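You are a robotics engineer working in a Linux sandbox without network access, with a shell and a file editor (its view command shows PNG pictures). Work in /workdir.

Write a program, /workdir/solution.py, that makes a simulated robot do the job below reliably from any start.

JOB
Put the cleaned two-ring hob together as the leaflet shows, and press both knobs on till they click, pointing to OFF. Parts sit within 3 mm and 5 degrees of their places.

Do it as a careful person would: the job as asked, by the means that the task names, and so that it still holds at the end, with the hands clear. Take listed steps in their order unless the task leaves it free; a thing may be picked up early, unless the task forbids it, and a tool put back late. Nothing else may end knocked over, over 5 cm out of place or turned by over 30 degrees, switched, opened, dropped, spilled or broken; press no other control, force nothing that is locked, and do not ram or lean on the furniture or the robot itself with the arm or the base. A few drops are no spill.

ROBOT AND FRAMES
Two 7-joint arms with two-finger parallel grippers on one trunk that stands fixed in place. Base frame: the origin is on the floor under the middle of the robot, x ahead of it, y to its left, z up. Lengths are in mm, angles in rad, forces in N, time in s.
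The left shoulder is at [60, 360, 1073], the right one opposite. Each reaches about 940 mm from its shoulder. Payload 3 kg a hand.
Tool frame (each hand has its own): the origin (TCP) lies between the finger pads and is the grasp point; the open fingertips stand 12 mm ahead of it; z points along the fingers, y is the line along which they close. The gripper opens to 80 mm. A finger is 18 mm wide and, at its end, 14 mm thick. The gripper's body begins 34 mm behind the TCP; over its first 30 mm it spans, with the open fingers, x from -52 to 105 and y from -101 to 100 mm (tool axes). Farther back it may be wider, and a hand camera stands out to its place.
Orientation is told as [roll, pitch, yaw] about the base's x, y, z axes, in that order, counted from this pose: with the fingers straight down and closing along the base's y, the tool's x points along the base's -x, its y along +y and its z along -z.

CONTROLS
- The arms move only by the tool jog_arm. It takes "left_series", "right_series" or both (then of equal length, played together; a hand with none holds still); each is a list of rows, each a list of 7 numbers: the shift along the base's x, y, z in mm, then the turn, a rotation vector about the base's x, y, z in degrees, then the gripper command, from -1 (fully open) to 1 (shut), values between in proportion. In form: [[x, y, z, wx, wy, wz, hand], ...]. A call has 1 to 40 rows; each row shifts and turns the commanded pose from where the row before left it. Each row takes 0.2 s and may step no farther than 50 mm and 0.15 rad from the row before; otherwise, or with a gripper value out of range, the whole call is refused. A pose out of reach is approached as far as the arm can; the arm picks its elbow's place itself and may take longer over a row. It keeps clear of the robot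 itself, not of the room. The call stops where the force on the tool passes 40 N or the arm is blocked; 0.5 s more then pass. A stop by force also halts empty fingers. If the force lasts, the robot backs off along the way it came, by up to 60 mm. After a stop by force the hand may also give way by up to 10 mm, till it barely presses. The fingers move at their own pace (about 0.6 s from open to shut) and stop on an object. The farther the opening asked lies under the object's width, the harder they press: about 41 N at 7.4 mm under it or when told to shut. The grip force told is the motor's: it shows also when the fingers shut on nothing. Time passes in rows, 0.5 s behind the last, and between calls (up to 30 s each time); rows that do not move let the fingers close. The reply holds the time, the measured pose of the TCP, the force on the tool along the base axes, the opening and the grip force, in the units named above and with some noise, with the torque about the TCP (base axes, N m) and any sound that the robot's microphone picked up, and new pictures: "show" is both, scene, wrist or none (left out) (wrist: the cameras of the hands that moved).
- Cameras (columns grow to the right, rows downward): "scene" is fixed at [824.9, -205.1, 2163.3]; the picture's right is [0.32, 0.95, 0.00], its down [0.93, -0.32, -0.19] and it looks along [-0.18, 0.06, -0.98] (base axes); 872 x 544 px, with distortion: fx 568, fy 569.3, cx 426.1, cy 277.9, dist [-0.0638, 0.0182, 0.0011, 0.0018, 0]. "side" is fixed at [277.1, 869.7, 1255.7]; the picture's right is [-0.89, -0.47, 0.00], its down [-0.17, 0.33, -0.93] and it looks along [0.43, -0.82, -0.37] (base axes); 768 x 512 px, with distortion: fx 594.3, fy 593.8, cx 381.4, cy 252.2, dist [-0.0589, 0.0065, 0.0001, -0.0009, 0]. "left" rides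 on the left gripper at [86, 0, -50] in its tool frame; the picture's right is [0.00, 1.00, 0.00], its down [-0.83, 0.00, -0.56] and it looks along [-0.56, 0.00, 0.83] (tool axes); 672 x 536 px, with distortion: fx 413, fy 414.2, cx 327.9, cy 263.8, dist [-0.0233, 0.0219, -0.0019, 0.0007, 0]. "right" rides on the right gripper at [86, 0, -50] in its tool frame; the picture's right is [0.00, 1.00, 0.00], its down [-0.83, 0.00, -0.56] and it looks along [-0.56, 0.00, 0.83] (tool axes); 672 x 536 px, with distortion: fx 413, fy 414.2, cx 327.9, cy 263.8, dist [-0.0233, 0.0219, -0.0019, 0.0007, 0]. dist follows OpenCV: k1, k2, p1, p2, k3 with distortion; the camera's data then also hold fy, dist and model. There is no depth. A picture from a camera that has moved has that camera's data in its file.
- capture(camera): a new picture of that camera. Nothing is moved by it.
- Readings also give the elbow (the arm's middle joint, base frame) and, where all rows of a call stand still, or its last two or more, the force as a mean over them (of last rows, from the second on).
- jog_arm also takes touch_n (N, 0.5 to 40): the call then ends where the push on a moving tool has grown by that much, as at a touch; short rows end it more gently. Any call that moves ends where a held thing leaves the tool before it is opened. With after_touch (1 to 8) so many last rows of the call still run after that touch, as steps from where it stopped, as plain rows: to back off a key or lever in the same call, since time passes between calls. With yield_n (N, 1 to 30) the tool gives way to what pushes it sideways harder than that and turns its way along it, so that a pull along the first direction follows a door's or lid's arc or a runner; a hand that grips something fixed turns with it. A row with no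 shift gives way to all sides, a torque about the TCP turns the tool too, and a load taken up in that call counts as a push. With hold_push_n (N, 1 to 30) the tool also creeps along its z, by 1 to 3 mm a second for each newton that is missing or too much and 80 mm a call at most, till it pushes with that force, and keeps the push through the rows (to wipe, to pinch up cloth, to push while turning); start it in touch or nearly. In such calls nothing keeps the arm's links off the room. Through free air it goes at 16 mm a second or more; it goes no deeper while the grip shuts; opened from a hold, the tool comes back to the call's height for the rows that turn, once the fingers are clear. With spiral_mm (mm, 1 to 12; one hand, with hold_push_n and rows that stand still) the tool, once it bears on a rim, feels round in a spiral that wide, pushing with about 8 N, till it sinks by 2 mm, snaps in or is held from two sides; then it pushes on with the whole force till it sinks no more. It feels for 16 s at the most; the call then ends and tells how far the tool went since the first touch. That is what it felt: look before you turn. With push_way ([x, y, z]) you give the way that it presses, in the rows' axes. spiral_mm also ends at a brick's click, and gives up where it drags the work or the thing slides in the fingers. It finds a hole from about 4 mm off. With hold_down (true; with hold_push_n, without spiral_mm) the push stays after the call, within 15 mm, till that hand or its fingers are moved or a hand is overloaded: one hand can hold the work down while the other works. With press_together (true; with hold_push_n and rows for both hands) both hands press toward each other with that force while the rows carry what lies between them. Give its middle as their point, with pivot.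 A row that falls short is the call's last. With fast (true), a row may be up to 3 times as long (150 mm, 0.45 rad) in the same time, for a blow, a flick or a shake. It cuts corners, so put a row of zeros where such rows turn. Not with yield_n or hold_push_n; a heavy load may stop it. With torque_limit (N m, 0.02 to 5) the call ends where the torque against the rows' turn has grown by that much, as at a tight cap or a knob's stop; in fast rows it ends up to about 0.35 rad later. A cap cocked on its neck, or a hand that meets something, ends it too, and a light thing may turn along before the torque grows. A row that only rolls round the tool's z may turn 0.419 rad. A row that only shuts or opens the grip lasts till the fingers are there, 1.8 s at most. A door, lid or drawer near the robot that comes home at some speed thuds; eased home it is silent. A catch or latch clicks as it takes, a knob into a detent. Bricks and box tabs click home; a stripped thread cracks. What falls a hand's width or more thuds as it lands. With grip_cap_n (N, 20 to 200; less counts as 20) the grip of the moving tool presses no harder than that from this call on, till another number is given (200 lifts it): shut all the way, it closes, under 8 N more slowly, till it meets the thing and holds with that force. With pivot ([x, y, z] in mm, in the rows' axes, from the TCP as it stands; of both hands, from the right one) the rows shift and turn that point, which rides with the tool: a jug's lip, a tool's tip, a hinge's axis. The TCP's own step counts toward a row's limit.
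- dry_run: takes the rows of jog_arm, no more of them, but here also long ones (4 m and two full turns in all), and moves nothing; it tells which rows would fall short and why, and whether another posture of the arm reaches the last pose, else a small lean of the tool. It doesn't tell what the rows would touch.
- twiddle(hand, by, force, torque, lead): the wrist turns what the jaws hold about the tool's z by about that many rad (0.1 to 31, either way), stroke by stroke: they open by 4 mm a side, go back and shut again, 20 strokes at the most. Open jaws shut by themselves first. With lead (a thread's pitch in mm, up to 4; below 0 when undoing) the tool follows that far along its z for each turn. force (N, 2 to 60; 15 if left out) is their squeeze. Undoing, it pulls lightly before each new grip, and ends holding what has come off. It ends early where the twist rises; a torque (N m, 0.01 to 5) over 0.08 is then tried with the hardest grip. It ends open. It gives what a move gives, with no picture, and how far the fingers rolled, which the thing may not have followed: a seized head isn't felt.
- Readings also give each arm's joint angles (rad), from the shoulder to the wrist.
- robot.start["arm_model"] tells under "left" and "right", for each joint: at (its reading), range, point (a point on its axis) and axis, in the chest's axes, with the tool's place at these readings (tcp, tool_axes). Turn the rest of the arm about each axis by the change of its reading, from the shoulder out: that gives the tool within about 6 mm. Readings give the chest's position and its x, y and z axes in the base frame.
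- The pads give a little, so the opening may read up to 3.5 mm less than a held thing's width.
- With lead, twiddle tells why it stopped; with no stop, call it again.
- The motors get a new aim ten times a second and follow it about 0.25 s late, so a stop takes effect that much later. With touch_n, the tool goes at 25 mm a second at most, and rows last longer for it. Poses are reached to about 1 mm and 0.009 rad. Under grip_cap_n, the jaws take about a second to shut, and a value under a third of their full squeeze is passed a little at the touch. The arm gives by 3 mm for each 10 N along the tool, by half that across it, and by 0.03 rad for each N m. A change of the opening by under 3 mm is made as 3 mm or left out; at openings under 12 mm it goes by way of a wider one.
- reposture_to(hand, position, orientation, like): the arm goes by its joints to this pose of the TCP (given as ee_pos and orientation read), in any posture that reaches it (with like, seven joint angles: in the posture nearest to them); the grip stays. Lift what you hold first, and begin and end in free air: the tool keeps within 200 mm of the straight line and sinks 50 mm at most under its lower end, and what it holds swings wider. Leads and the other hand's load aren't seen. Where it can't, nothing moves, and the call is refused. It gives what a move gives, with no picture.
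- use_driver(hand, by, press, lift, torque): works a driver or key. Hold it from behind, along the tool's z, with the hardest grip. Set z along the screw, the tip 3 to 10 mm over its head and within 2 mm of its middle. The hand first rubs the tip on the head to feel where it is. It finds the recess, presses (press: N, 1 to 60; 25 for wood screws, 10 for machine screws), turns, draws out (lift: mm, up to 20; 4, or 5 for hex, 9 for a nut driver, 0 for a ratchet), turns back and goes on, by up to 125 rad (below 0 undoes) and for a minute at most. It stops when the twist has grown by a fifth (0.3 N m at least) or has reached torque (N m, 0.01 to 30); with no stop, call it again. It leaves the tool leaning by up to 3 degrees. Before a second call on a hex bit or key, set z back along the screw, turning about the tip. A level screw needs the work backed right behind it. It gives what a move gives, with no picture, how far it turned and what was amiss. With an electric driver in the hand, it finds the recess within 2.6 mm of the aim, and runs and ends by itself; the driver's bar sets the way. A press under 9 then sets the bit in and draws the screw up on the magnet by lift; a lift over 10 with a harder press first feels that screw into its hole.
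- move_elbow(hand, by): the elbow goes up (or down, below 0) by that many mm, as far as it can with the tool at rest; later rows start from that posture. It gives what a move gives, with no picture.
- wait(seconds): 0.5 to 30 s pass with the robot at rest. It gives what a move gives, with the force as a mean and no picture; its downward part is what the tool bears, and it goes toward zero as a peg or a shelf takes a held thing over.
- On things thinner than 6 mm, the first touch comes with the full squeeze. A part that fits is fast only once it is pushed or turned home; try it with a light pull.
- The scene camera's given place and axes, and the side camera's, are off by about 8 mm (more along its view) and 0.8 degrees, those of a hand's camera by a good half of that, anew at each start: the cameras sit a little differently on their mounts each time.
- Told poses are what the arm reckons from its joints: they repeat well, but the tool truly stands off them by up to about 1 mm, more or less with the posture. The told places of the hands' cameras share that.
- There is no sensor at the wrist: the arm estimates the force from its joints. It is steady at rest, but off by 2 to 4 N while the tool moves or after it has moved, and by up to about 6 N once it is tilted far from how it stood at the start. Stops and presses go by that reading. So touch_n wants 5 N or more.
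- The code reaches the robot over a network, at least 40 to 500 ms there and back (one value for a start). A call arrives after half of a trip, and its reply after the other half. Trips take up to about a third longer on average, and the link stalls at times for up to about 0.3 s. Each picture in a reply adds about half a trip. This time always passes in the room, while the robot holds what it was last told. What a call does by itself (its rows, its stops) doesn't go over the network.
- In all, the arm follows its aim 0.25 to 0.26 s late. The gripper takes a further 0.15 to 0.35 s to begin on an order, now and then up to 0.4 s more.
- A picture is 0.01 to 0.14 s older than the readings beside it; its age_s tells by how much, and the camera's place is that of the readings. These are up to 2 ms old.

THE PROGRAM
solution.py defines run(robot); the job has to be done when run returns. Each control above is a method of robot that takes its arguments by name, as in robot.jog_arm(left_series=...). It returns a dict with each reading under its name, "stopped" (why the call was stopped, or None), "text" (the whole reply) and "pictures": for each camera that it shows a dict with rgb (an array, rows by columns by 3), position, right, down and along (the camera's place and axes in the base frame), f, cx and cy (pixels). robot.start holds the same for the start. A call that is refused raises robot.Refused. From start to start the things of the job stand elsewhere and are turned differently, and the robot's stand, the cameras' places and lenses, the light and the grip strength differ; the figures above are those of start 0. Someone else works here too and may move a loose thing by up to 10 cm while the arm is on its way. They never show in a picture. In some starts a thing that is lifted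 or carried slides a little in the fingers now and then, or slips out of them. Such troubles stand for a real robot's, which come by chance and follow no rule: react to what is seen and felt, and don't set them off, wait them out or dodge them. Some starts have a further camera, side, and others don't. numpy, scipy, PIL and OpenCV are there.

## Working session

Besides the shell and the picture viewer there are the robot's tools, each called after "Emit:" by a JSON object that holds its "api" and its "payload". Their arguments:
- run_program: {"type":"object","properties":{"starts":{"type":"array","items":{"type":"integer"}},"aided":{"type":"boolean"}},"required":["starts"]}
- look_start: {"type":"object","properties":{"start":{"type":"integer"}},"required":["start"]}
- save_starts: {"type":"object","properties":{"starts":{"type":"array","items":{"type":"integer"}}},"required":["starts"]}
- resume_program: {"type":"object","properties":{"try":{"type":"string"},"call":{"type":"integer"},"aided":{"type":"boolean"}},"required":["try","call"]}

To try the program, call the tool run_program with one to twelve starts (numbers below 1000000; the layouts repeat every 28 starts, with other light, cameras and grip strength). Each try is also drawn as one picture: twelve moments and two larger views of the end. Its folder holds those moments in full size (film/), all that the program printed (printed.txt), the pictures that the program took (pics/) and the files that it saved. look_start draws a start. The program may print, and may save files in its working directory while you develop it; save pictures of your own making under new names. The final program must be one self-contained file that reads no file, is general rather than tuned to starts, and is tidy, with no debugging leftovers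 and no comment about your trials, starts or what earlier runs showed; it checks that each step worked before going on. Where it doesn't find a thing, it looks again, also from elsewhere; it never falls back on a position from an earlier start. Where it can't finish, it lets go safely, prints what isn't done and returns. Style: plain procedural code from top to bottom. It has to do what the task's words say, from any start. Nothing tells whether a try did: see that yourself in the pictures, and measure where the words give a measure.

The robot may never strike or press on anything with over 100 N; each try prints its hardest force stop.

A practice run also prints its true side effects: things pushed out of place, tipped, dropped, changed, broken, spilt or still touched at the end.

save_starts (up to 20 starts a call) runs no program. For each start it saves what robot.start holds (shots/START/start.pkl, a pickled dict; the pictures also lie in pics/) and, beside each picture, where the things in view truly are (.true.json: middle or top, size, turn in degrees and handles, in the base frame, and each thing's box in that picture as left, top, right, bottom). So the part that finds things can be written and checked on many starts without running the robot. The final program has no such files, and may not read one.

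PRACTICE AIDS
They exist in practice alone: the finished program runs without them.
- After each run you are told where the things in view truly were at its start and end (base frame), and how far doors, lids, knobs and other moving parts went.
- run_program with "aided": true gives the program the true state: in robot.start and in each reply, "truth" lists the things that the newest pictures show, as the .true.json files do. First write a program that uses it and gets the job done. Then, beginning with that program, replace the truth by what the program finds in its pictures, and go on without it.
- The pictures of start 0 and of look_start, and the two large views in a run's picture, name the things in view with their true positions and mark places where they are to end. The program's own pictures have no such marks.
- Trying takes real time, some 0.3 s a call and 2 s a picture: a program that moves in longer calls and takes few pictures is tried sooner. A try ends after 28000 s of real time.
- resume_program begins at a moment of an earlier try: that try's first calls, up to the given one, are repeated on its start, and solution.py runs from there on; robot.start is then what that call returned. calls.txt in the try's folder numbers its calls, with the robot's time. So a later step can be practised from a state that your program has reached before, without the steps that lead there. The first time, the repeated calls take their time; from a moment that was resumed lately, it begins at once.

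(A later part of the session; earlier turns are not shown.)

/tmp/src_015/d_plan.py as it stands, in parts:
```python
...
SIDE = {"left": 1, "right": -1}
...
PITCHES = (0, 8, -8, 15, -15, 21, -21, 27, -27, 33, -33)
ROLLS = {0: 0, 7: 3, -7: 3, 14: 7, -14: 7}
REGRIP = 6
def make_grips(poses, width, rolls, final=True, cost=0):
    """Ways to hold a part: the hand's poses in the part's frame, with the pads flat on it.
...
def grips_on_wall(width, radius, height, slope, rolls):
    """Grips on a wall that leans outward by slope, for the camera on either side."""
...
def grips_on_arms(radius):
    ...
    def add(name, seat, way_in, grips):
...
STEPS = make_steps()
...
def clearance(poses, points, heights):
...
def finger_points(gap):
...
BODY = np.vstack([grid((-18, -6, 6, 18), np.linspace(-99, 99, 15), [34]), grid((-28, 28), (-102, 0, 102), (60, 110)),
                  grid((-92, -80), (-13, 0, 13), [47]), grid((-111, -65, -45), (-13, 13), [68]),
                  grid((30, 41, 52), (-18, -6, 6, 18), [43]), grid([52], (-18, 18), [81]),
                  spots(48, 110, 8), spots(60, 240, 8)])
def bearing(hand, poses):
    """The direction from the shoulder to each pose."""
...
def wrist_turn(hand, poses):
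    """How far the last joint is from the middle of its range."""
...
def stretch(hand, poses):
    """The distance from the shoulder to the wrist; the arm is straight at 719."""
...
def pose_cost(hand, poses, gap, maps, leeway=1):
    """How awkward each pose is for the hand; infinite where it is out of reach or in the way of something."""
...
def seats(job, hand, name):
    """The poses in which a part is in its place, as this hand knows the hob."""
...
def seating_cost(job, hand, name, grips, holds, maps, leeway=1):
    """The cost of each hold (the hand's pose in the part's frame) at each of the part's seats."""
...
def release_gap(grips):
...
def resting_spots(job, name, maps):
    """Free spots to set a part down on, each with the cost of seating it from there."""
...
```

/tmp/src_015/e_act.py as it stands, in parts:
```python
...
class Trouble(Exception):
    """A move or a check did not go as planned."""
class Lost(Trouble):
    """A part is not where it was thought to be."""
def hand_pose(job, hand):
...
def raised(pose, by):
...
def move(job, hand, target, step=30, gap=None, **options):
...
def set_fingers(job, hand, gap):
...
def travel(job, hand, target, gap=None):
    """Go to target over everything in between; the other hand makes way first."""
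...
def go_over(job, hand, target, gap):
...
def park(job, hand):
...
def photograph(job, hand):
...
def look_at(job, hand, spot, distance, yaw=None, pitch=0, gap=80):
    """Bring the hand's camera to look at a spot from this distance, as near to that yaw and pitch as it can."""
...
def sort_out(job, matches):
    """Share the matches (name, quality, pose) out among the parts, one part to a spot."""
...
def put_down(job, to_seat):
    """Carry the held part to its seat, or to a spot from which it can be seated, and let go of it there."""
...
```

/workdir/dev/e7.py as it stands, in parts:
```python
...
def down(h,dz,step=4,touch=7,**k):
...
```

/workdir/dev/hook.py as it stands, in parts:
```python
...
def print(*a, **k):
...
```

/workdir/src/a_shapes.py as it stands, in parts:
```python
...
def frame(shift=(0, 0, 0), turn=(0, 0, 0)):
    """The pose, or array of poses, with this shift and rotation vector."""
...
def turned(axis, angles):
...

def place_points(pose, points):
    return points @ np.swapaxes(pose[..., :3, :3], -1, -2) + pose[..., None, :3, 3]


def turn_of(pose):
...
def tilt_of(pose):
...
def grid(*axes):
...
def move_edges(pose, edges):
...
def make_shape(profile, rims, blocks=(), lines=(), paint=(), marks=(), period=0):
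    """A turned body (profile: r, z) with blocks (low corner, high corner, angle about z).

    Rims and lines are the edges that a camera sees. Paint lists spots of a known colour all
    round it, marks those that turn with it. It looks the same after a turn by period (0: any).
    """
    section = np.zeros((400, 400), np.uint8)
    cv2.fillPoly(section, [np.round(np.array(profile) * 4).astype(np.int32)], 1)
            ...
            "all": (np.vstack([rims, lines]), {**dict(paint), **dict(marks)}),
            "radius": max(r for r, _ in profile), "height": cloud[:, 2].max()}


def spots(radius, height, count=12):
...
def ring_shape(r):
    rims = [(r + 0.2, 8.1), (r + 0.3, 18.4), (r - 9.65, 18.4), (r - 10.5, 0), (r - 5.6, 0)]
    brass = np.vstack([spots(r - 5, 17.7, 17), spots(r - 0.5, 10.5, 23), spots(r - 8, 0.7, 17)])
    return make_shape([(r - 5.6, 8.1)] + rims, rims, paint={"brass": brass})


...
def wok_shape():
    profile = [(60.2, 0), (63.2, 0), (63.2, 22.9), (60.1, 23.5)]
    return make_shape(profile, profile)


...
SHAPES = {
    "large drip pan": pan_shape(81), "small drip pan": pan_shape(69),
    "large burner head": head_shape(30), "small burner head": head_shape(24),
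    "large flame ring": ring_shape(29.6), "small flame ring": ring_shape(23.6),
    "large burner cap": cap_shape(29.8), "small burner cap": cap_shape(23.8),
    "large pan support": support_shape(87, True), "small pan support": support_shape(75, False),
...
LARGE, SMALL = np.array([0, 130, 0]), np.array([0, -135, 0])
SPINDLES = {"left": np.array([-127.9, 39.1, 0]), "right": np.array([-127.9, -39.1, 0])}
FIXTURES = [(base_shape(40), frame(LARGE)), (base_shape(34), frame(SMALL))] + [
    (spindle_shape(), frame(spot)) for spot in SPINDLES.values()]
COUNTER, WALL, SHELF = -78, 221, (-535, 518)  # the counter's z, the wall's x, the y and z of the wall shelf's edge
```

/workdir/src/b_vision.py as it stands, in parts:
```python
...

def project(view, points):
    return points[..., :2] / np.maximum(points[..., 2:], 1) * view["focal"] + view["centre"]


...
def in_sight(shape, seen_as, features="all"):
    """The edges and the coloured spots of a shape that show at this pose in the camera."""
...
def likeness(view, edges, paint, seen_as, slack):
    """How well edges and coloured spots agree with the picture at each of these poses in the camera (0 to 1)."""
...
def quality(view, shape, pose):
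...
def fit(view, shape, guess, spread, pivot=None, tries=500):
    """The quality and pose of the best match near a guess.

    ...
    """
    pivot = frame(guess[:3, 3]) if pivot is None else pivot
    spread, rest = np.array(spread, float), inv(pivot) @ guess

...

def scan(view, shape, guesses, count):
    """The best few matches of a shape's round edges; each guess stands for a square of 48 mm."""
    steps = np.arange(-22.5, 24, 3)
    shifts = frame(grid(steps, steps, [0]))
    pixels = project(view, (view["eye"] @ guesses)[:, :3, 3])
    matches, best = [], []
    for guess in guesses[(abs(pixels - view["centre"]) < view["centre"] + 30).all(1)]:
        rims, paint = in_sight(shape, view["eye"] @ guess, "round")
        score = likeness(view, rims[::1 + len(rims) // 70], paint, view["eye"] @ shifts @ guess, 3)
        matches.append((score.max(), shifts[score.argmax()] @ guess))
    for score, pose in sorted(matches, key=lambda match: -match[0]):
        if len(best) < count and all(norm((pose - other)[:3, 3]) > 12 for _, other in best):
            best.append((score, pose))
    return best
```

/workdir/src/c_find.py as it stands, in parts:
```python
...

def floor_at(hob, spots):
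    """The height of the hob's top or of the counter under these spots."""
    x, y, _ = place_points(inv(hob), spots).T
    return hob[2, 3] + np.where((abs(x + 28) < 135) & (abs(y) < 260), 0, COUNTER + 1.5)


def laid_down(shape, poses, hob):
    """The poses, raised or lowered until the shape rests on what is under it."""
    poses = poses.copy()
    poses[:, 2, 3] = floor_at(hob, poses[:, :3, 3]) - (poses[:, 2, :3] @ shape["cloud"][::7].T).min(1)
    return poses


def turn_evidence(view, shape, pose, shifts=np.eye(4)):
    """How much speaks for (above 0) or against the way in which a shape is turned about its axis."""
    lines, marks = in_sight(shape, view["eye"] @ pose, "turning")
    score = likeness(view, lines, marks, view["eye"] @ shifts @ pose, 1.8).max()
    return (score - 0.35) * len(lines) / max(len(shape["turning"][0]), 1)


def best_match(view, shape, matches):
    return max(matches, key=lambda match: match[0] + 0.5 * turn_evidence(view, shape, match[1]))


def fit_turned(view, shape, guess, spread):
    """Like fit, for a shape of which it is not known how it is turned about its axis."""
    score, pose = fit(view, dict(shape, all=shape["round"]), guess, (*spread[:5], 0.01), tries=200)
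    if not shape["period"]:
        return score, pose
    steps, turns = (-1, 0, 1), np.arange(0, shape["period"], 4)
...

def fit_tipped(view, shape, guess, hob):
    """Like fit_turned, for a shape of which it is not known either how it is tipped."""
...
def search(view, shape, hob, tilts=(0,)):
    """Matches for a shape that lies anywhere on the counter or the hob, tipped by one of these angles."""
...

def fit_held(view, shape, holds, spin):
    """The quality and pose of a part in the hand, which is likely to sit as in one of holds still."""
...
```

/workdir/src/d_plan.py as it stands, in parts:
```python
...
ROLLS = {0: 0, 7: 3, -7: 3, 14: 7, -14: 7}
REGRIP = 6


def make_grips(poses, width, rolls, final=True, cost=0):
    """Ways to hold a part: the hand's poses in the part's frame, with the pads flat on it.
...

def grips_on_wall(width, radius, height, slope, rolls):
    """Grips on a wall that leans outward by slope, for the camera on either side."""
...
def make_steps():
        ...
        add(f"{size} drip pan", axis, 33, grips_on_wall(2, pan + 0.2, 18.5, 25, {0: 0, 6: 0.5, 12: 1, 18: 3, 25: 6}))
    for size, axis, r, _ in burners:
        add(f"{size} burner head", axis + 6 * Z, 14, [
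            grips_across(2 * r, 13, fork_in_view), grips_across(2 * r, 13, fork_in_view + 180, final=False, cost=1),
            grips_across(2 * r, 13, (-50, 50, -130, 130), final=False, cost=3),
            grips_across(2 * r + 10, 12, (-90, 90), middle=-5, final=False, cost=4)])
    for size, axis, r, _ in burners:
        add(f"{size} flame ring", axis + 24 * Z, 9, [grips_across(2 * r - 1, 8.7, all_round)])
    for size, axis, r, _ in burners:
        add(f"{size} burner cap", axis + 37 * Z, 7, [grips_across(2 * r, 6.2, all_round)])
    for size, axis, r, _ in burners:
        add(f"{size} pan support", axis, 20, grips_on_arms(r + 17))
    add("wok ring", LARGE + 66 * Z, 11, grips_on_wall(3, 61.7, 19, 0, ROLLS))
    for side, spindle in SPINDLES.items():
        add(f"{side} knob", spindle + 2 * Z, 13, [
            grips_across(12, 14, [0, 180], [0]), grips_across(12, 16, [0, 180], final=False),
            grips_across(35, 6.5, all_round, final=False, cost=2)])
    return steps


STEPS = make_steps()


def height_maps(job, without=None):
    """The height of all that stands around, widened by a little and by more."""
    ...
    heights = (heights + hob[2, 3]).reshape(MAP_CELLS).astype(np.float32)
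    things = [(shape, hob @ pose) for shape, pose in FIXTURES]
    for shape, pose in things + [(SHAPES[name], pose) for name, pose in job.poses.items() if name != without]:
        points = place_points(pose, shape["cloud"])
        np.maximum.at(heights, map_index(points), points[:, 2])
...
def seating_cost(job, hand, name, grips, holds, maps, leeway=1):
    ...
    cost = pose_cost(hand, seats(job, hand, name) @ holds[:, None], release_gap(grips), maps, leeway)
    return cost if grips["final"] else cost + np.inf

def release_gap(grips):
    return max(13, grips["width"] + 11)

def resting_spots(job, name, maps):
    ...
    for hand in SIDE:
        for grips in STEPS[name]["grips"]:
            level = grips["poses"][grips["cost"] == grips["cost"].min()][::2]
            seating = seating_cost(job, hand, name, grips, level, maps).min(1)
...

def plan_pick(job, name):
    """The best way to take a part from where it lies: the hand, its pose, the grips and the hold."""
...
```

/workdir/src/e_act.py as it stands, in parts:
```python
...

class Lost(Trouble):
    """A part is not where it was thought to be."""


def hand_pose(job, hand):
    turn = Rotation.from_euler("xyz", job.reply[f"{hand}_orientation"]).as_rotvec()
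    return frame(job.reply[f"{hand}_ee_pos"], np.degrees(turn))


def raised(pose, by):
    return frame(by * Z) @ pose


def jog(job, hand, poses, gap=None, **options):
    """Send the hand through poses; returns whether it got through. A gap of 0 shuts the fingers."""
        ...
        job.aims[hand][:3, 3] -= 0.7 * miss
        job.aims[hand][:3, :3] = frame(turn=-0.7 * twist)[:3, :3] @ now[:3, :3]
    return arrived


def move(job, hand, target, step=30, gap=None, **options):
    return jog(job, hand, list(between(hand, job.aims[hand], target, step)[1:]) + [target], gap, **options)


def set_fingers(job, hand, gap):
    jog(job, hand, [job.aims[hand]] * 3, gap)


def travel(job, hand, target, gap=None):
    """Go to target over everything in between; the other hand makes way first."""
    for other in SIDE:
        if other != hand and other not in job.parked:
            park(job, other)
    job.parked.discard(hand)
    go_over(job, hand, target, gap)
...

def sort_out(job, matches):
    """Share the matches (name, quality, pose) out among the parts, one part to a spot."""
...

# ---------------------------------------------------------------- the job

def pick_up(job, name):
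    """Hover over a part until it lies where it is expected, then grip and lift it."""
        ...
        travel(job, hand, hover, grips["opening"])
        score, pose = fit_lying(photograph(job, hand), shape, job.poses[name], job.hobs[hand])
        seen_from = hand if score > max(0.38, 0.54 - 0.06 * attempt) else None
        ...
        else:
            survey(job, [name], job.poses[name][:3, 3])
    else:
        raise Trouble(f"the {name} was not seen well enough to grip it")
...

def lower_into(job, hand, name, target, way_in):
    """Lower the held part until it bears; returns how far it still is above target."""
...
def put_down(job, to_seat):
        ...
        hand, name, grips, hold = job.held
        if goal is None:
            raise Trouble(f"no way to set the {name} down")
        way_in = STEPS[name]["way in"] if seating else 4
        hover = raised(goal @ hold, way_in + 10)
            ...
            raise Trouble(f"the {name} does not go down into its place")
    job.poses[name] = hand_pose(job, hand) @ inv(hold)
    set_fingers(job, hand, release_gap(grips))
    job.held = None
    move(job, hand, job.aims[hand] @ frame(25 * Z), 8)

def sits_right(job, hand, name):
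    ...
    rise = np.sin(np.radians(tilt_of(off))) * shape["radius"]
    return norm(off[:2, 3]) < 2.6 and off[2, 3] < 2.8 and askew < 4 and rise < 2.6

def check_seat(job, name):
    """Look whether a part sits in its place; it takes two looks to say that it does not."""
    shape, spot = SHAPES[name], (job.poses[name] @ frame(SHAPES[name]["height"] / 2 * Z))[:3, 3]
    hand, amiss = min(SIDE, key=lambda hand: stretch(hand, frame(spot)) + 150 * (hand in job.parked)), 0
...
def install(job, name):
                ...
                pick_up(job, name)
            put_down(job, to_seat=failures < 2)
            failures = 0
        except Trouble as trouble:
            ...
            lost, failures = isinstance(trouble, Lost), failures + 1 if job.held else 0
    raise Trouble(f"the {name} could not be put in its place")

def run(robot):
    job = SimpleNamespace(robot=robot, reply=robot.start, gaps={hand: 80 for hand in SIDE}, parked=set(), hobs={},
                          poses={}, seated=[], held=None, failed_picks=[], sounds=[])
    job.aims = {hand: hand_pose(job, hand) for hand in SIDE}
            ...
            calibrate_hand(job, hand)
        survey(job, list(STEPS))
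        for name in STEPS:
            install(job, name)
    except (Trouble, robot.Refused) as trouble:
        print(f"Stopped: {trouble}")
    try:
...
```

View /tmp/a.png

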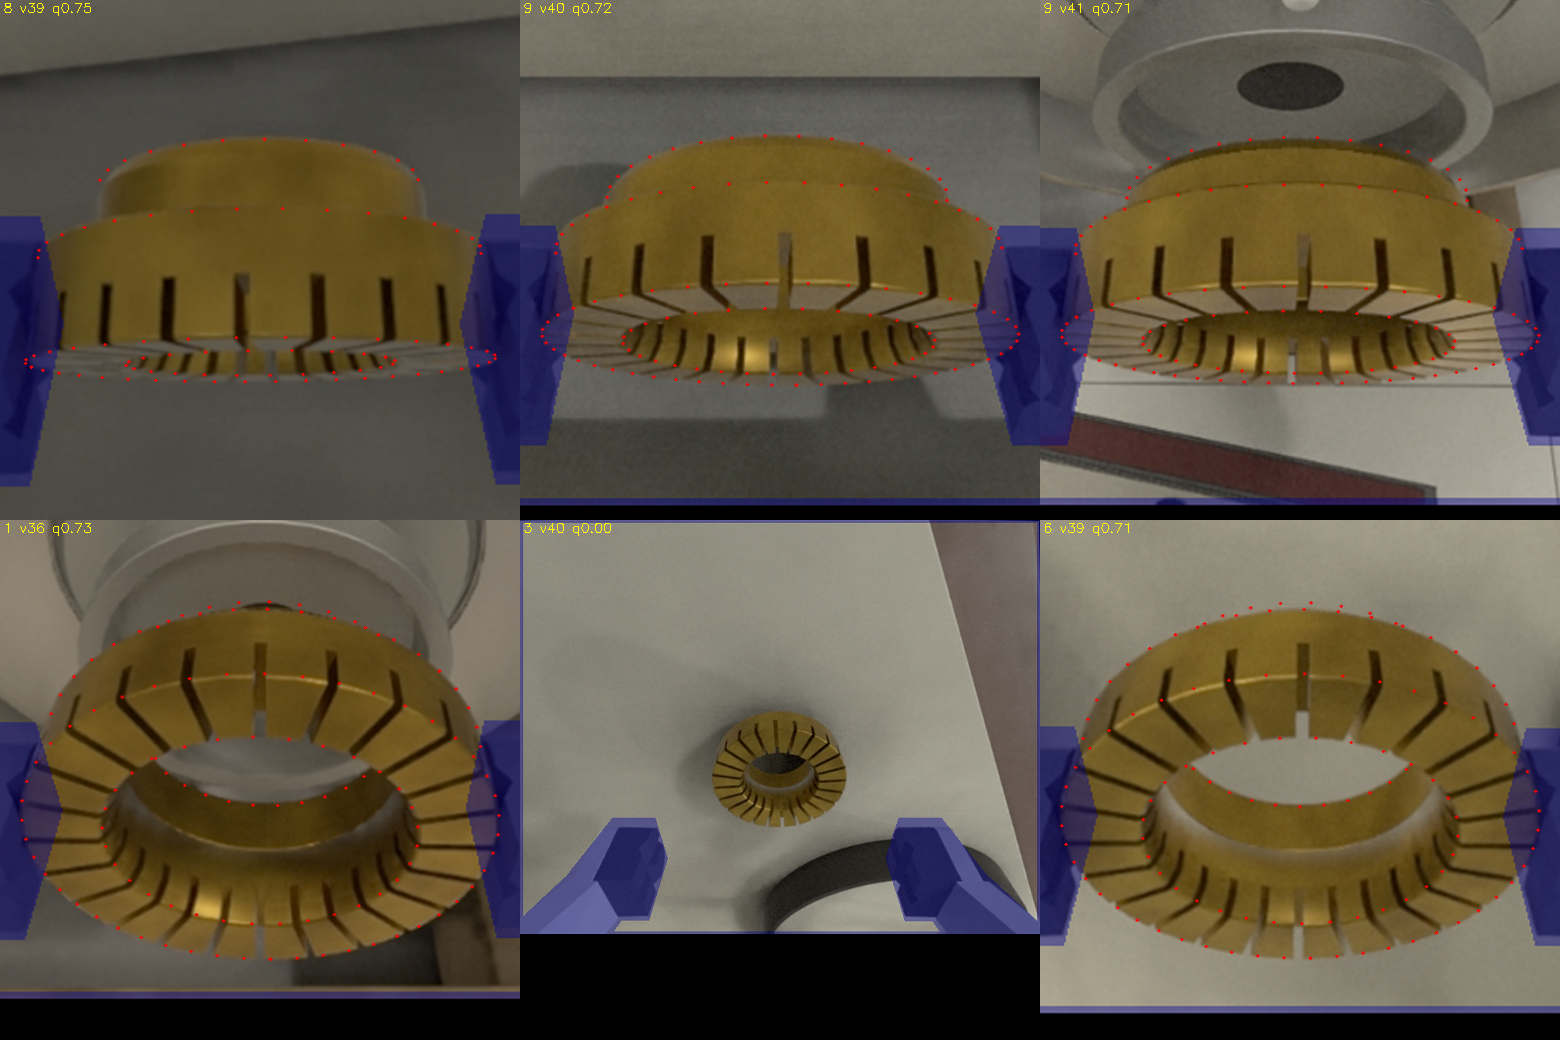

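```bash
cd /workdir && export OMP_NUM_THREADS=1 && python - <<'E'
s=open('src/a_shapes.py').read()
s=s.replace('''[(r + 0.2, 8.1), (r + 0.3, 18.4), (r - 9.65, 18.4), (r - 10.5, 0), (r - 5.6, 0)]''','''[(r + 0.2, 8.3), (r + 0.3, 18.4), (r - 9.65, 18.4), (r - 10.5, 0), (r - 5.4, 1)]''').replace('[(r - 5.6, 8.1)] + rims','[(r - 5.4, 8.3)] + rims').replace('spots(r - 8, 0.7, 17)','spots(r - 8, 1.1, 17)')
s=s.replace('''[(60.2, 0), (63.2, 0), (63.2, 22.9), (60.1, 23.5)]''','''[(60.3, 0), (63.4, 1.2), (63.5, 22.3), (60.2, 23.3)]''')
s=s.replace('''    Rims and lines are the edges that a camera sees. Paint lists spots of a known colour all
    round it, marks those that turn with it. It looks the same after a turn by period (0: any).
''','''    Rims and lines are the edges that a camera sees. Paint lists spots of a known colour all
    round it, marks those that turn with it; a spot just under the surface does not count at a
    glancing angle. The shape looks the same after a turn by period (0: any).
''')
s=s.replace('''"radius": max(r for r, _ in profile), "height": cloud[:, 2].max()}''','''"radius": max(r for r, _ in profile), "middle": frame(cloud[:, 2].max() / 2 * Z)}''')
open('src/a_shapes.py','w').write(s)

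s=open('src/b_vision.py').read()
a=s.index('def scan(')
s=s[:a]+'''def scan(view, shape, guesses, count):
    """The best few matches of a shape's round edges; each guess stands for a square of 48 mm."""
    steps = np.arange(-22.5, 24, 3)
    shifts = frame(grid(steps, steps, [0]))
    middles = (view["eye"] @ guesses @ shape["middle"])[:, :3, 3]
    in_picture = (abs(project(view, middles) - view["centre"]) < view["centre"] + 30).all(1)
    matches, best = [], []
    for guess, depth in zip(guesses[in_picture], middles[in_picture, 2]):
        rims, paint = in_sight(shape, view["eye"] @ guess, "round")
        score = likeness(view, rims[::1 + len(rims) // 70], paint, view["eye"] @ shifts @ guess,
                         max(3, 1.6 * view["focal"][0] / depth))
        matches.append((score.max(), shifts[score.argmax()] @ guess))
    for score, pose in sorted(matches, key=lambda match: -match[0]):
        if len(best) < count and all(norm((pose - other)[:3, 2:] * (25, 1)) > 12 for _, other in best):
            best.append((score, pose))
    return best
'''
s=s.replace('''def project(view''','''def hide_edges(view, shape, pose):
    """Leave out the edges of a known thing, so that they are not taken for those of another."""
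    edges = move_edges(view["eye"] @ pose, in_sight(shape, view["eye"] @ pose)[0])
    edges = edges[edges[:, 2] > 30]
    ends = np.stack([project(view, edges[:, :3] + way * edges[:, 3:]) for way in (-3, 3)], 1)
    cv2.polylines(view["clear"], list(np.round(ends).astype(np.int32)), False, 0, 4)


def project(view''',1)
open('src/b_vision.py','w').write(s)

s=open('src/c_find.py').read()
a=s.index('def floor_at'); b=s.index('def turn_evidence')
s=s[:a]+'''def floor_at(hob, spots):
    """The height of the hob's top, the counter or the room's floor under these spots."""
    x, y, _ = place_points(inv(hob), spots).T
    top = np.where((abs(x + 28) < 135) & (abs(y) < 260), 0, COUNTER + 1.5)
    return np.where((x > -215) & (y < 640), hob[2, 3] + top, 0)


def laid_down(shape, poses, hob):
    """The poses, raised or lowered until the shape rests on the hob's top or the counter."""
    poses = poses.copy()
    poses[:, 2, 3] = floor_at(hob, poses[:, :3, 3]) - (poses[:, 2, :3] @ shape["cloud"][::7].T).min(1)
    return poses


def tipped(shape, spots, tilts):
    """Poses of a shape with its middle on these spots, tipped toward all sides by each of the tilts."""
    turns = np.vstack([turned(Z, np.linspace(0, 360, 1 + int(15 * np.sin(np.radians(tilt))), endpoint=False))
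                       @ turned(X, tilt) for tilt in tilts])
    return (frame(spots)[:, None] @ turns @ inv(shape["middle"])).reshape(-1, 4, 4)


def likely_tilts(shape):
    """How a part may lie, from the likeliest tilts to those that only a small part can have."""
    return [(0,), (18, 36)] + [(180,), (56, 77, 98, 120, 141, 162)] * (shape["radius"] < 40)


'''+s[b:]
a=s.index('def fit_tipped'); b=s.index('def fit_held')
s=s[:a]+'''def search(view, shape, guesses, count, height_doubt):
    """The best few matches for a shape that lies about as in one of the guesses."""
    lean = 300 / (shape["radius"] + 30)
    matches = [fit_turned(view, shape, pose, (2.5, 2.5, height_doubt, lean, lean, 5))
               for _, pose in scan(view, shape, guesses, count)]
    return sorted(matches, key=lambda match: -match[0])


def fit_lying(view, shape, guess):
    """The quality and pose of a part that is thought to lie at guess."""
    tip = 150 / (shape["radius"] + 30)
    matches = [fit(view, shape, guess, (3, 3, 1.5, tip, tip, 6 if shape["period"] else 0.01))]
    if shape["period"] == 360:
        matches.append(fit_turned(view, shape, matches[0][1], (1.5, 1.5, 1.5, 3, 3, 6)))
    if shape["radius"] < 40:
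        upside_down = matches[0][1] @ shape["middle"] @ turned(X, 180) @ inv(shape["middle"])
        matches.append(fit_turned(view, shape, upside_down, (2, 2, 4, 3, 3, 6)))
    if max(score for score, _ in matches) < 0.62:
        middles = (guess @ shape["middle"])[:3, 3] + np.outer((0, 8), Z)
        matches += search(view, shape, tipped(shape, middles, sum(likely_tilts(shape), ())), 8, 4)
    return best_match(view, shape, matches)


'''+s[b:]
s=s.replace('''def fit_turned(view, shape, guess, spread):
    """Like fit, for a shape of which it is not known how it is turned about its axis."""
    score, pose = fit(view, dict(shape, all=shape["round"]), guess, (*spread[:5], 0.01), tries=200)
''','''def fit_turned(view, shape, guess, spread):
    """Like fit, for a shape of which it is not known how it is turned about its axis."""
    spin = spread[3] if 45 < tilt_of(guess) < 135 else 0.01
    score, pose = fit(view, dict(shape, all=shape["round"]), guess, (*spread[:5], spin), tries=200)
''')
open('src/c_find.py','w').write(s)

s=open('src/b_vision.py').read()
s=s.replace('''    pivot = frame(guess[:3, 3]) if pivot is None else pivot
''','''    pivot = frame((guess @ shape["middle"])[:3, 3]) if pivot is None else pivot
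''')
open('src/b_vision.py','w').write(s)

s=open('src/d_plan.py').read()
a=s.index('def make_grips'); b=s.index('def grips_on_wall')
s=s[:a]+'''def make_grips(poses, width, rolls, use="seat", cost=0):
    """Ways to hold a part: the hand's poses in the part's frame, with the pads flat on it.

    At the pick the hand may come rolled by one of rolls; closing then turns the part to the pads.
    The use of a grip is to seat the part, to set it down on a better spot, or to hand it over.
    """
    poses = poses.reshape(-1, 4, 4)
    return {"poses": poses, "width": width, "opening": min(80, width + 22), "rolls": rolls, "use": use,
            "cost": cost + 0.15 * abs(np.degrees(np.arcsin(poses[:, 2, 0])))}


def grips_across(width, tips, yaws, pitches=PITCHES, base=np.eye(4), **options):
    """Grips over the origin of base, with the fingertips ending at the height tips above it."""
    pitches = np.array(pitches)
    leaning = frame(tips * Z, np.outer(pitches, Y)) @ frame(12 * Z - np.outer(5 * np.tan(np.radians(pitches)), X))
    return make_grips(base @ turned(Z, np.array(yaws))[:, None] @ leaning, width, ROLLS, **options)


def grips_when_fallen(width, low, high, yaws):
    """Grips on a round wall from low to high, for a part that lies on its side or upside down."""
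    steep = frame((low + high) / 2 * Z, np.outer((45, -45, 57, -57, 69, -69, 81, -81), Y)) @ frame(6 * Z)
    return [make_grips(turned(Z, np.array(yaws))[:, None] @ steep, width, ROLLS, "set down", 5),
            grips_across(width, 1, yaws, base=frame(high * Z, 180 * X), use="hand over")]


'''+s[b:]
a=s.index('    for size, axis, r, _ in burners:\n        add(f"{size} burner head"'); b=s.index('    return steps')
s=s[:a]+'''    for size, axis, r, _ in burners:
        add(f"{size} burner head", axis + 6 * Z, 14, [
            grips_across(2 * r, 13, fork_in_view), grips_across(2 * r, 13, fork_in_view + 180, use="set down", cost=1),
            grips_across(2 * r, 13, (-50, 50, -130, 130), use="set down", cost=3),
            grips_across(2 * r + 10, 12, (-90, 90), base=frame(-5 * X), use="set down", cost=4),
            *grips_when_fallen(2 * r, 17.5, 26, (-45, 45, -135, 135))])
    for size, axis, r, _ in burners:
        add(f"{size} flame ring", axis + 24 * Z, 9, [
            grips_across(2 * r - 1, 8.7, all_round), *grips_when_fallen(2 * r - 1, 8.3, 18.4, all_round)])
    for size, axis, r, _ in burners:
        add(f"{size} burner cap", axis + 37 * Z, 7, [
            grips_across(2 * r, 6.2, all_round), *grips_when_fallen(2 * r, 6, 12.5, all_round)])
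    for size, axis, r, _ in burners:
        add(f"{size} pan support", axis, 20, grips_on_arms(r + 17))
    add("wok ring", LARGE + 66 * Z, 11, grips_on_wall(3, 61.8, 19, 0, ROLLS))
    for side, spindle in SPINDLES.items():
        add(f"{side} knob", spindle + 2 * Z, 13, [
            grips_across(12, 14, [0, 180], [0]), grips_across(12, 16, [0, 180], use="set down"),
            grips_across(35, 6.5, all_round, use="set down", cost=2), *grips_when_fallen(36, 0, 11, all_round)])
'''+s[b:]
s=s.replace('''return cost if grips["final"] else cost + np.inf''','''return cost if grips["use"] == "seat" else cost + np.inf''')
s=s.replace('''return max(13, grips["width"] + 11)''','''return float(np.clip(grips["width"] + 11, 13, 80))''')
s=s.replace('''        for grips in STEPS[name]["grips"]:
            level =''','''        for grips in (grips for grips in STEPS[name]["grips"] if grips["use"] == "seat"):
            level =''')
a=s.index('def plan_pick'); 
s=s[:a]+'''def resting_cost(job, hand, name, grips, hold, resting, maps, leeway=1):
    """Poses to let go of a part in, as upright as the hand can hold it, and the cost of each."""
    goals, onward = resting
    if tilt_of(hold) > STEEPEST:
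        axis = np.cross(hold[:3, 2], Z)
        goals = laid_down(SHAPES[name], goals @ turned(axis / norm(axis), tilt_of(hold) - STEEPEST), job.hobs["right"])
    return goals, pose_cost(hand, goals @ hold, release_gap(grips), maps, leeway) + onward


def plan_pick(job, name, loyalty):
    """The best way to take a part from where it lies: the hand, its pose, the grips and the hold.

    Loyalty is the cost of turning the hand away from how it stands.
    """
    with_part, without_part = height_maps(job), height_maps(job, name)
    options = []
    for hand in SIDE:
        for grips in STEPS[name]["grips"]:
            rolls = frame(-4 * Z) @ turned(X, np.array(list(grips["rolls"]))) @ frame(4 * Z)
            picks = job.poses[name] @ grips["poses"][:, None] @ rolls
            cost = pose_cost(hand, picks, grips["opening"], with_part) + list(grips["rolls"].values())
            cost += loyalty * (norm(picks[..., :3, :3] - job.aims[hand][:3, :3], axis=(-1, -2)) > 0.15)
            for failed in job.failed_picks:
                cost += 8 * (norm((picks - failed)[..., :3, :] * (40, 40, 40, 1), axis=(-1, -2)) < 25)
            for index in np.flatnonzero(np.isfinite(cost.min(1))):
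                options.append((cost[index].min() + grips["cost"][index], hand, picks[index, cost[index].argmin()],
                                grips, grips["poses"][index]))
    best, resting = (np.inf, None), None
    for cost, hand, pick, grips, hold in sorted(options, key=lambda option: option[0]):
        if cost > best[0]:
            break
        onward = seating_cost(job, hand, name, grips, hold[None], without_part).min()
        if grips["use"] == "hand over":
            onward = 3 * REGRIP
        elif onward > REGRIP and cost + REGRIP < best[0]:
            resting = resting or resting_spots(job, name, without_part)
            _, by_way_of = resting_cost(job, hand, name, grips, hold, resting, without_part)
            onward = min(onward, REGRIP + by_way_of.min(initial=np.inf))
        if cost + onward < best[0]:
            best = cost + onward, (hand, pick, grips, hold)
    return best[1]


def plan_put(job, to_seat):
    """Where the held part is to go: its pose there, and whether that is its seat."""
    hand, name, grips, hold = job.held
    maps = height_maps(job, name)
    goals, cost = seats(job, hand, name), seating_cost(job, hand, name, grips, hold[None], maps, 7)[0]
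    to_seat = to_seat and np.isfinite(cost.min())
    if not to_seat:
        goals, cost = resting_cost(job, hand, name, grips, hold, resting_spots(job, name, maps), maps, 7)
    cost = cost + 0.5 * (norm((goals @ hold)[:, :3, :3] - job.aims[hand][:3, :3], axis=(-1, -2)) > 0.15)
    return (goals[cost.argmin()] if np.isfinite(cost.min(initial=np.inf)) else job.taken_from), to_seat


def between(hand, start, end, step, bends=(0, 0)):
    """Poses from start to end in small steps, with the wrist turning within its range."""
    ends = np.array([start, end])
    yaws = wrist_turn(hand, ends) + bearing(hand, ends) - 45 * SIDE[hand]
    leans = [turn_of(pose @ turned(Z, -yaw)) for pose, yaw in zip(ends, yaws)]
    count = max(np.hypot(norm((end - start)[:3, 3]), 3 * abs(bends[0]) + 6 * abs(bends[1])) / step,
                np.hypot(yaws[1] - yaws[0], norm(leans[1] - leans[0])) / 7)
    part = np.linspace(0, 1, int(count) + 2)[:, None]
    aside = bends[0] * np.sin(np.pi * part) + bends[1] * np.sin(2 * np.pi * part)
    return (frame(start[:3, 3] + part * (end - start)[:3, 3] + aside * X, leans[0] + part * (leans[1] - leans[0]))
            @ turned(Z, yaws[0] + part[:, 0] * (yaws[1] - yaws[0])))


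def plan_route(job, hand, target, gap):
    """Poses that lead to target clear of everything; a load is kept low and away from edges."""
    hob, points, routes = job.hobs["right"], np.vstack([finger_points(gap), BODY]), []
    if job.held and job.held[0] == hand:
        _, name, _, hold = job.held
        points = np.vstack([points, place_points(inv(hold), SHAPES[name]["cloud"][::23])])
        heights, load, bends = height_maps(job, name)[2], inv(hold), grid(np.arange(-150, 151, 25), (0, -30, 30, -60, 60))
    else:
        heights, load, bends = np.maximum(height_maps(job)[1], hob[2, 3]), None, grid((0, -30, -60, -100, -150), [0])
    for bend in bends:
        route = between(hand, job.aims[hand], target, 12, bend)
        room = clearance(route, points, heights)
        needed = route[:, 2, 3] + ((14 - room).clip(0) if load is None else 14 - room)
        route[:, 2, 3] = maximum_filter1d(needed, 7, mode="nearest")
        fall = route[:, 2, 3] - hob[2, 3]
        if load is not None:
            middles = (route @ load)[:, :3, 3]
            fall = middles[:, 2] - np.min([floor_at(hob, middles + aside) for aside in spots(30, 0, 4)], axis=0)
        steps = norm(np.diff(np.vstack([job.aims[hand][:3, 3], route[:, :3, 3], target[:3, 3]]), axis=0), axis=1)
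        routes.append(((steps * (30 + np.r_[fall, fall[-1]])).sum() / 1000 + 5 * (stretch(hand, route).max() - 712).clip(0), route))
    return min(routes, key=lambda option: option[0])[1]


def guesses_in_view(job, shape, tilts):
    """Poses in which a part may lie anywhere: on the counter, on the hob, or on what stands there."""
    hob = job.hobs["right"]
    squares = grid(np.arange(-185, 230, 48), np.arange(-900, 640, 48), [0])
    squares = place_points(hob, squares[(squares[:, 0] < 110) | (abs(squares[:, 1]) > 240)])
    guesses = laid_down(shape, tipped(shape, squares, tilts), hob)
    if not job.poses:
        return guesses
    things = np.minimum(height_maps(job)[0], hob[2, 3] + 80)
    lifts = -clearance(guesses, shape["cloud"][::37], np.where(things < hob[2, 3] + 80, things, 0))
    return np.vstack([raised(guesses[lifts > lift - 6], lift) for lift in range(12, 90, 12)] + [guesses])
'''
s=s.replace("REGRIP = 6\n","REGRIP, STEEPEST = 6, 34\n")
open('src/d_plan.py','w').write(s)

s=open('src/a_shapes.py').read()
s=s.replace('''def place_points(''','''def raised(pose, by):
    return frame(by * Z) @ pose


def place_points(''',1)
open('src/a_shapes.py','w').write(s)

s=open('src/e_act.py').read()
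s=s.replace('''def raised(pose, by):
    return frame(by * Z) @ pose


''','')
s=s.replace('''        job.aims[hand][:3, :3] = frame(turn=-0.7 * twist)[:3, :3] @ now[:3, :3]
    return arrived
''','''        job.aims[hand][:3, :3] = frame(turn=-0.7 * twist)[:3, :3] @ now[:3, :3]
    if job.held and job.held[0] == hand:
        check_grip(job)
    return arrived


def is_gripped(job, hand, grips):
    return max(0.6, grips["width"] - 5) < job.reply[f"{hand}_finger_gap"] < grips["width"] + 5


def check_grip(job):
    hand, name, grips, hold = job.held
    if "left the tool" in (job.reply["stopped"] or ""):
        job.reply = job.robot.wait(seconds=1)
    if not is_gripped(job, hand, grips):
        job.held, job.poses[name] = None, hand_pose(job, hand) @ inv(hold)
        raise Lost(f"the {name} has slipped out of the hand")
''')
a=s.index('def sort_out'); b=s.index('# ---------------------------------------------------------------- the job')
s=s[:a]+'''def sort_out(hob, matches):
    """Share the matches (name, quality, pose) out among the parts, one part to a spot."""
    names, places = list(STEPS), []
    table, poses = np.zeros((len(names), len(matches))), {}
    for name, score, pose in sorted(matches, key=lambda match: -match[1]):
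        middle, radius = (pose @ frame(10 * Z))[:3, 3], SHAPES[name]["radius"]
        if score < 0.55 or any(norm((pose - hob @ place)[:2, 3]) < 25 for _, place in FIXTURES):
            continue
        same = [i for i, (spot, size) in enumerate(places)
                if norm((spot - middle)[:2]) < 0.8 * min(size, radius) + 5 and 0.5 < size / radius < 2]
        if not same:
            places.append((middle, radius))
        cell = names.index(name), (same or [len(places) - 1])[0]
        if score - 0.5 > table[cell]:
            table[cell], poses[cell] = score - 0.5, pose
    found = {names[cell[0]]: poses[cell] for cell in zip(*linear_sum_assignment(-table)) if cell in poses}
    knobs = sorted((found.pop(name) for name in names[-2:] if name in found), key=lambda pose: -pose[1, 3])
    return {**found, **dict(zip(names[-2:] if knobs and knobs[0][1, 3] > hob[1, 3] else names[:-3:-1], knobs))}


OUTLOOKS = np.array([(-90, 390), (-90, 590), (-90, -390), (-90, -630),
                     (-90, -800), (-60, -130), (-60, 130), (60, -700), (60, -420), (60, 420)])


def overview(job, spot, yaw):
    """The hand that is best placed to see the counter or the hob round a spot, and its view of it."""
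    spot = np.append(spot[:2], max(floor_at(job.hobs["right"], spot[None])[0], job.hobs["right"][2, 3] + COUNTER))
    hand = min(SIDE, key=lambda hand: stretch(hand, frame(spot)) + 60 * (hand in job.parked))
    look_at(job, hand, spot, 320, yaw, 12)
    return hand, photograph(job, hand)


def survey(job):
    """Find all parts on the counter."""
    hob, matches = job.hobs["right"], []
    views = [overview(job, place_points(hob, np.array([[x, y, 0]]))[0], 0)[1] for x, y in OUTLOOKS[:4]]
    for tilts in ((0,), (18, 36)):
        for name in set(STEPS) - set(sort_out(hob, matches)):
            guesses = guesses_in_view(job, SHAPES[name], tilts)
            matches += [(name, *match) for view in views for match in search(view, SHAPES[name], guesses, 4, 1.5)]
    job.poses = sort_out(hob, matches)
    for name in STEPS:
        if name not in job.poses:
            find_again(job, name)


def without_known(job, hand, view):
    """The view without the edges of the hob and of the parts whose places are known."""
    for name, pose in job.poses.items():
        if name not in job.seated and 0 < quality(view, SHAPES[name], pose) < 0.6:
            score, pose = fit(view, SHAPES[name], pose, (6, 6, 1.5, 2, 2, 6))
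            job.poses[name] = pose if score > 0.65 else job.poses[name]
    for shape, pose in things(job, hand):
        hide_edges(view, shape, pose)
    return view


def find_again(job, name):
    """Look for a part, first where it was last, and make sure of it from close by."""
    shape, hob, doubted = SHAPES[name], job.hobs["right"], []
    outlooks = list(place_points(hob, np.c_[OUTLOOKS, np.zeros(len(OUTLOOKS))]))
    last = job.poses.pop(name, None)
    if last is not None:
        near = np.array([min(last[0, 3], hob[0, 3] + 90) - 20, last[1, 3], 0])
        outlooks = [near, near] + sorted(outlooks, key=lambda spot: norm((spot - near)[:2]))
    for count, spot in enumerate(outlooks):
        try:
            hand, view = overview(job, spot, (0, 60, -30)[count % 3])
            view = without_known(job, hand, view)
            for tilts in likely_tilts(shape):
                for score, pose in search(view, shape, guesses_in_view(job, shape, tilts), 6, 4)[:2]:
                    if score > 0.5 and all(norm((pose - other)[:3, 2:] * (25, 1)) > 12 for other in doubted):
                        doubted.append(pose)
                        look_at(job, hand, (pose @ shape["middle"])[:3, 3], 110 + 1.6 * shape["radius"], 0)
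                        score, pose = fit_lying(without_known(job, hand, photograph(job, hand)), shape, pose)
                        if score > 0.56:
                            job.poses[name] = pose
                            return
        except Trouble as trouble:
            print(f"{name}: {trouble}")
    raise Missing(f"the {name} was not found")


def measure_hold(job, other_holds=()):
    """See how the part sits in the hand now."""
    hand, name, grips, hold = job.held
    view = photograph(job, hand)
    score, pose = fit_held(view, SHAPES[name], [hold, *other_holds], 4 if name.endswith("head") else 1)
    job.poses[name] = pose if score > 0.35 else view["tool"] @ inv(hold)
    job.held = hand, name, grips, inv(job.poses[name]) @ view["tool"]


'''+s[b:]
s=s.replace('''class Lost(Trouble):
    """A part is not where it was thought to be."""
''','''class Lost(Trouble):
    """A part is not where it was thought to be."""


class Missing(Exception):
    """A part is nowhere to be seen, or cannot be got into its place."""
''')
a=s.index('def pick_up'); b=s.index('def lower_into')
s=s[:a]+'''def close_on(job, hand, name, pick, grips):
    """Come in along the last stretch, feeling for anything in the way, and shut the fingers on the part."""
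    move(job, hand, pick, 3, grips["opening"], touch_n=8)
    if norm((hand_pose(job, hand) - pick)[:3, 3]) > 3.5:
        job.failed_picks.append(pick)
        raise Trouble(f"the fingers met something on their way to the {name}")
    set_fingers(job, hand, 0)
    if not is_gripped(job, hand, grips):
        job.failed_picks.append(pick)
        set_fingers(job, hand, grips["opening"])
        raise Trouble(f"the fingers did not close on the {name}")


def pick_up(job, name):
    """Hover over a part until it lies where it is expected, then grip and lift it."""
    shape, seen_from = SHAPES[name], None
    for attempt in range(6):
        plan = plan_pick(job, name, 0.5 + attempt)
        if plan is None:
            raise Lost(f"no way to grip the {name}")
        hand, pick, grips, hold = plan
        hover = raised(pick, 35)
        if (seen_from == hand and norm((hover - job.aims[hand])[:3, 3]) < 8
                and norm(turn_of(hover @ inv(job.aims[hand]))) < 12):
            break
        travel(job, hand, hover, grips["opening"])
        score, pose = fit_lying(photograph(job, hand), shape, job.poses[name])
        seen_from = hand if score > max(0.42, 0.56 - 0.06 * attempt) else None
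        if seen_from:
            job.poses[name] = pose
        else:
            find_again(job, name)
    else:
        raise Trouble(f"the {name} was not seen well enough to grip it")
    move(job, hand, raised(pick, 28), gap=grips["opening"])
    close_on(job, hand, name, pick, grips)
    job.held, job.taken_from = (hand, name, grips, hold), job.poses[name]
    as_it_lay = inv(job.poses[name]) @ hand_pose(job, hand)
    move(job, hand, raised(pick, 25), 10)
    measure_hold(job, [as_it_lay])


def hand_over(job):
    """Turn the held part the right way up: the hands face each other, and the other one takes it by its top."""
    giver, name, held_by, hold = job.held
    taker, shape = "right" if giver == "left" else "left", SHAPES[name]
    meeting = np.array([job.hobs["right"][0, 3] - 85, 0, job.hobs["right"][2, 3] + 165])
    facing = {hand: frame(meeting, -90 * side * X) @ turned(Z, -45) for hand, side in SIDE.items()}
    options = [(grips, pose) for grips in STEPS[name]["grips"] if grips["use"] != "hand over"
               for pose in grips["poses"] if tilt_of(pose) < 1 and grips["width"] > 30]
    grips, new_hold = min(options, key=lambda option: 3 * (option[0]["use"] != "seat") + norm(
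        turn_of(inv(facing[giver]) @ facing[taker] @ inv(option[1]) @ hold)))
    travel(job, giver, facing[taker] @ inv(new_hold) @ hold)
    measure_hold(job)
    job.parked.discard(taker)
    try:
        go_over(job, taker, facing[taker] @ frame(130 * Z), grips["opening"])
        move(job, taker, job.poses[name] @ new_hold @ frame(40 * Z))
        score, pose = fit(photograph(job, taker), shape, job.poses[name], (2, 2, 2, 2, 2, 2))
        close_on(job, taker, name, (pose if score > 0.5 else job.poses[name]) @ new_hold, grips)
        job.held = taker, name, grips, new_hold
        set_fingers(job, giver, held_by["opening"])
    finally:
        for hand in sorted(SIDE, key=lambda hand: bool(job.held) and job.held[0] == hand):
            if not job.held or job.held[0] != hand:
                move(job, hand, job.aims[hand] @ frame(130 * Z), 15)
                park(job, hand)
    measure_hold(job)


'''+s[b:]
s=s.replace('''        if goal is None:
            raise Trouble(f"no way to set the {name} down")
''','')
s=s.replace('''    job.poses[name] = hand_pose(job, hand) @ inv(hold)
    set_fingers(job, hand, release_gap(grips))
    job.held = None
''','''    job.held, job.poses[name] = None, hand_pose(job, hand) @ inv(hold)
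    set_fingers(job, hand, release_gap(grips))
''')
s=s.replace('''(job.poses[name] @ frame(SHAPES[name]["height"] / 2 * Z))[:3, 3]''','''(job.poses[name] @ SHAPES[name]["middle"])[:3, 3]''')
s=s.replace('''fit_lying(photograph(job, hand), shape, job.poses[name], job.hobs[hand])''','''fit_lying(photograph(job, hand), shape, job.poses[name])''')
s=s.replace('''    return norm(off[:2, 3]) < 2.6 and off[2, 3] < 2.8 and askew < 4 and rise < 2.6''','''    return norm(off[:2, 3]) < 2.6 and abs(off[2, 3]) < 2.8 and askew < 4 and rise < 2.6 and tilt_of(off) < 6''')
s=s.replace('''                survey(job, [name], job.poses[name][:3, 3])
                lost = False''','''                find_again(job, name)
                lost = False''')
s=s.replace('''            put_down(job, to_seat=failures < 2)
''','''            if job.held[2]["use"] == "hand over" and failures < 2:
                hand_over(job)
            put_down(job, to_seat=failures < 2)
''')
s=s.replace('''    raise Trouble(f"the {name} could not be put in its place")''','''    raise Missing(f"the {name} could not be put in its place")''')
s=s.replace('survey(job, list(STEPS))','survey(job)').replace('''    except (Trouble, robot.Refused) as trouble:
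        print(f"Stopped''','''    except (Trouble, Missing, robot.Refused) as trouble:
        print(f"Stopped''').replace("held=None, failed_picks","held=None, taken_from=None, failed_picks")
open('src/e_act.py','w').write(s)

s=open('src/d_plan.py').read()
s=s.replace('''def height_maps(job, without=None):''','''def things(job, hand, without=None):
    """The shapes and poses of all that is known to stand on the hob and the counter."""
    return ([(shape, job.hobs[hand] @ pose) for shape, pose in FIXTURES]
            + [(SHAPES[name], pose) for name, pose in job.poses.items() if name != without])


def height_maps(job, without=None):''')
s=s.replace('''    things = [(shape, hob @ pose) for shape, pose in FIXTURES]
    for shape, pose in things + [(SHAPES[name], pose) for name, pose in job.poses.items() if name != without]:
''','''    for shape, pose in things(job, "right", without):
''')
s=s.replace('''    things = np.minimum(height_maps(job)[0], hob[2, 3] + 80)
    lifts = -clearance(guesses, shape["cloud"][::37], np.where(things < hob[2, 3] + 80, things, 0))
''','''    heights = height_maps(job)[0]
    lifts = -clearance(guesses, shape["cloud"][::37], np.where(heights < hob[2, 3] + 80, heights, 0))
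''')
open('src/d_plan.py','w').write(s)
E
grep -n '"height"\|\["final"\]\|survey' src/*.py dev/hook.py dev/h.py dev/t_*.py; cat dev/x_common.py dev/x2.py dev/t_plan.py
```

```text
src/e_act.py:227:def survey(job):
src/e_act.py:481:        survey(job)
dev/hook.py:66:@wrap_fn('survey')
dev/hook.py:68:    n0 = DEV['n']; log('  survey', wanted if len(wanted) < 4 else len(wanted), near)
dev/hook.py:72:        log('  survey pics', n0 + 1, DEV['n'])

import pickle, time
np.set_printoptions(precision=1, suppress=True, linewidth=200)
def log(*a):
    with open('log.txt', 'a') as f: print(*a, file=f)
def mk(robot):
    job = SimpleNamespace(robot=robot, reply=robot.start, gaps={hand: 80 for hand in SIDE}, parked=set(), hobs={},
                          poses={}, seated=[], held=None, failed_picks=[], sounds=[])
    job.aims = {hand: hand_pose(job, hand) for hand in SIDE}
    job.mounts = {hand: told_mount(job, hand) for hand in SIDE}
    return job
def snap(job, hand, name):
    p = dict(job.robot.capture(camera=hand)['pictures'][hand]); p['reading'] = {k: v for k, v in job.reply.items() if k not in ('pictures',)}; p['hand'] = hand
    cv2.imwrite(name + '.png', p['rgb'][:, :, ::-1]); pickle.dump(p, open(name + '.pkl', 'wb'))

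def run(robot):
    job = mk(robot); job.gaps['left'] = 80
    def rep(tag):
        log(tag, job.reply['time'], hand_pose(job, 'left')[:3, 3], job.reply['left_orientation'], job.reply['left_joint angles'], job.reply['left_elbow'], job.reply['left_wrist_force'],
            [l for l in job.reply['text'].splitlines() if not l.startswith(('left_', 'right_', 'time', 'chest', 'truth'))][:5])
    r = move(job, 'left', frame((500, 430, 1090)), gap=80); rep(r)
    job.reply = robot.reposture_to(hand='left', position=[500, 430, 1090], orientation=[0, 0, 0], like=[0, 0, 0, 2, 0, 1.2, 0]); rep('repo')
    job.aims['left'] = hand_pose(job, 'left')
    r = move(job, 'left', frame((735, 50, 1010)), gap=80); rep(r)
    r = move(job, 'left', frame((735, 50, 1010)), gap=0); set_fingers(job, 'left', 0)
    for i in range(5):
        set_fingers(job, 'left', 0); log(job.reply['left_finger_gap'], job.reply['left_grasp_force'])
    for p in (0, -15, -25, -33, 0):
        for y in (0, 90, -90, 0):
            r = move(job, 'left', frame((570, 480, 960), y * Z) @ turned(Y, p)); log(p, y, r, '%.0f' % stretch('left', job.aims['left']), job.reply['left_joint angles'])
exec(open('/workdir/dev/h.py').read()); sys.path.insert(0,'/workdir/dev')
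from truth import truth
def mkjob(s):
    T=truth(s); hy=[t for t in T if t['name']=='two-ring hob'][0]['centre'][1]+10; hob=frame([729,hy,898.])
    poses={}
    for t in T:
        n=t['name']
        if 'knob' in n: n='left knob' if t['centre'][1]>0 else 'right knob'
        if n in SHAPES: poses[n]=true_pose(t)
    return SimpleNamespace(hobs={h:hob for h in SIDE},poses=poses,seated=[],held=None,failed_picks=[],aims={h:frame([480,430*SIDE[h],1130]) for h in SIDE})
if __name__=='__main__':
  for s in map(int,sys.argv[1:]):
    job=mkjob(s); t0=time.time(); out=[]
    for n in STEPS:
        if n not in job.poses: out.append(f'({n} unseen)'); continue
        for it in range(3):
            pl=plan_pick(job,n)
            if pl is None: out.append(f'NOPICK {n} {job.poses[n][:2,3]}'); break
            job.held=(pl[0],n,pl[2],pl[3]); g,seat=plan_put(job,True); job.held=None
            P=g@pl[3]; roll=norm(turn_of(inv(job.poses[n]@pl[3])@pl[1]))
            if not seat or tilt_of(pl[1])>9 or 'pan' in n or tilt_of(P)>9: out.append(f"{n[0]}{n.split()[-1]}:{pl[0][0]} y{yaw_of(pl[1]):.0f} t{tilt_of(pl[1]):.0f} r{roll:.0f}>y{yaw_of(P):.0f}"+('' if seat else f' @{g[0,3]:.0f},{g[1,3]-job.hobs["left"][1,3]:.0f},{g[2,3]:.0f}')) if 'support' not in n else 0
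            job.poses[n]=g
            if seat: break
        else: out.append(f'NEVER {n}')
    print(s,'%.0fs'%(time.time()-t0),' | '.join(out),flush=True)
```

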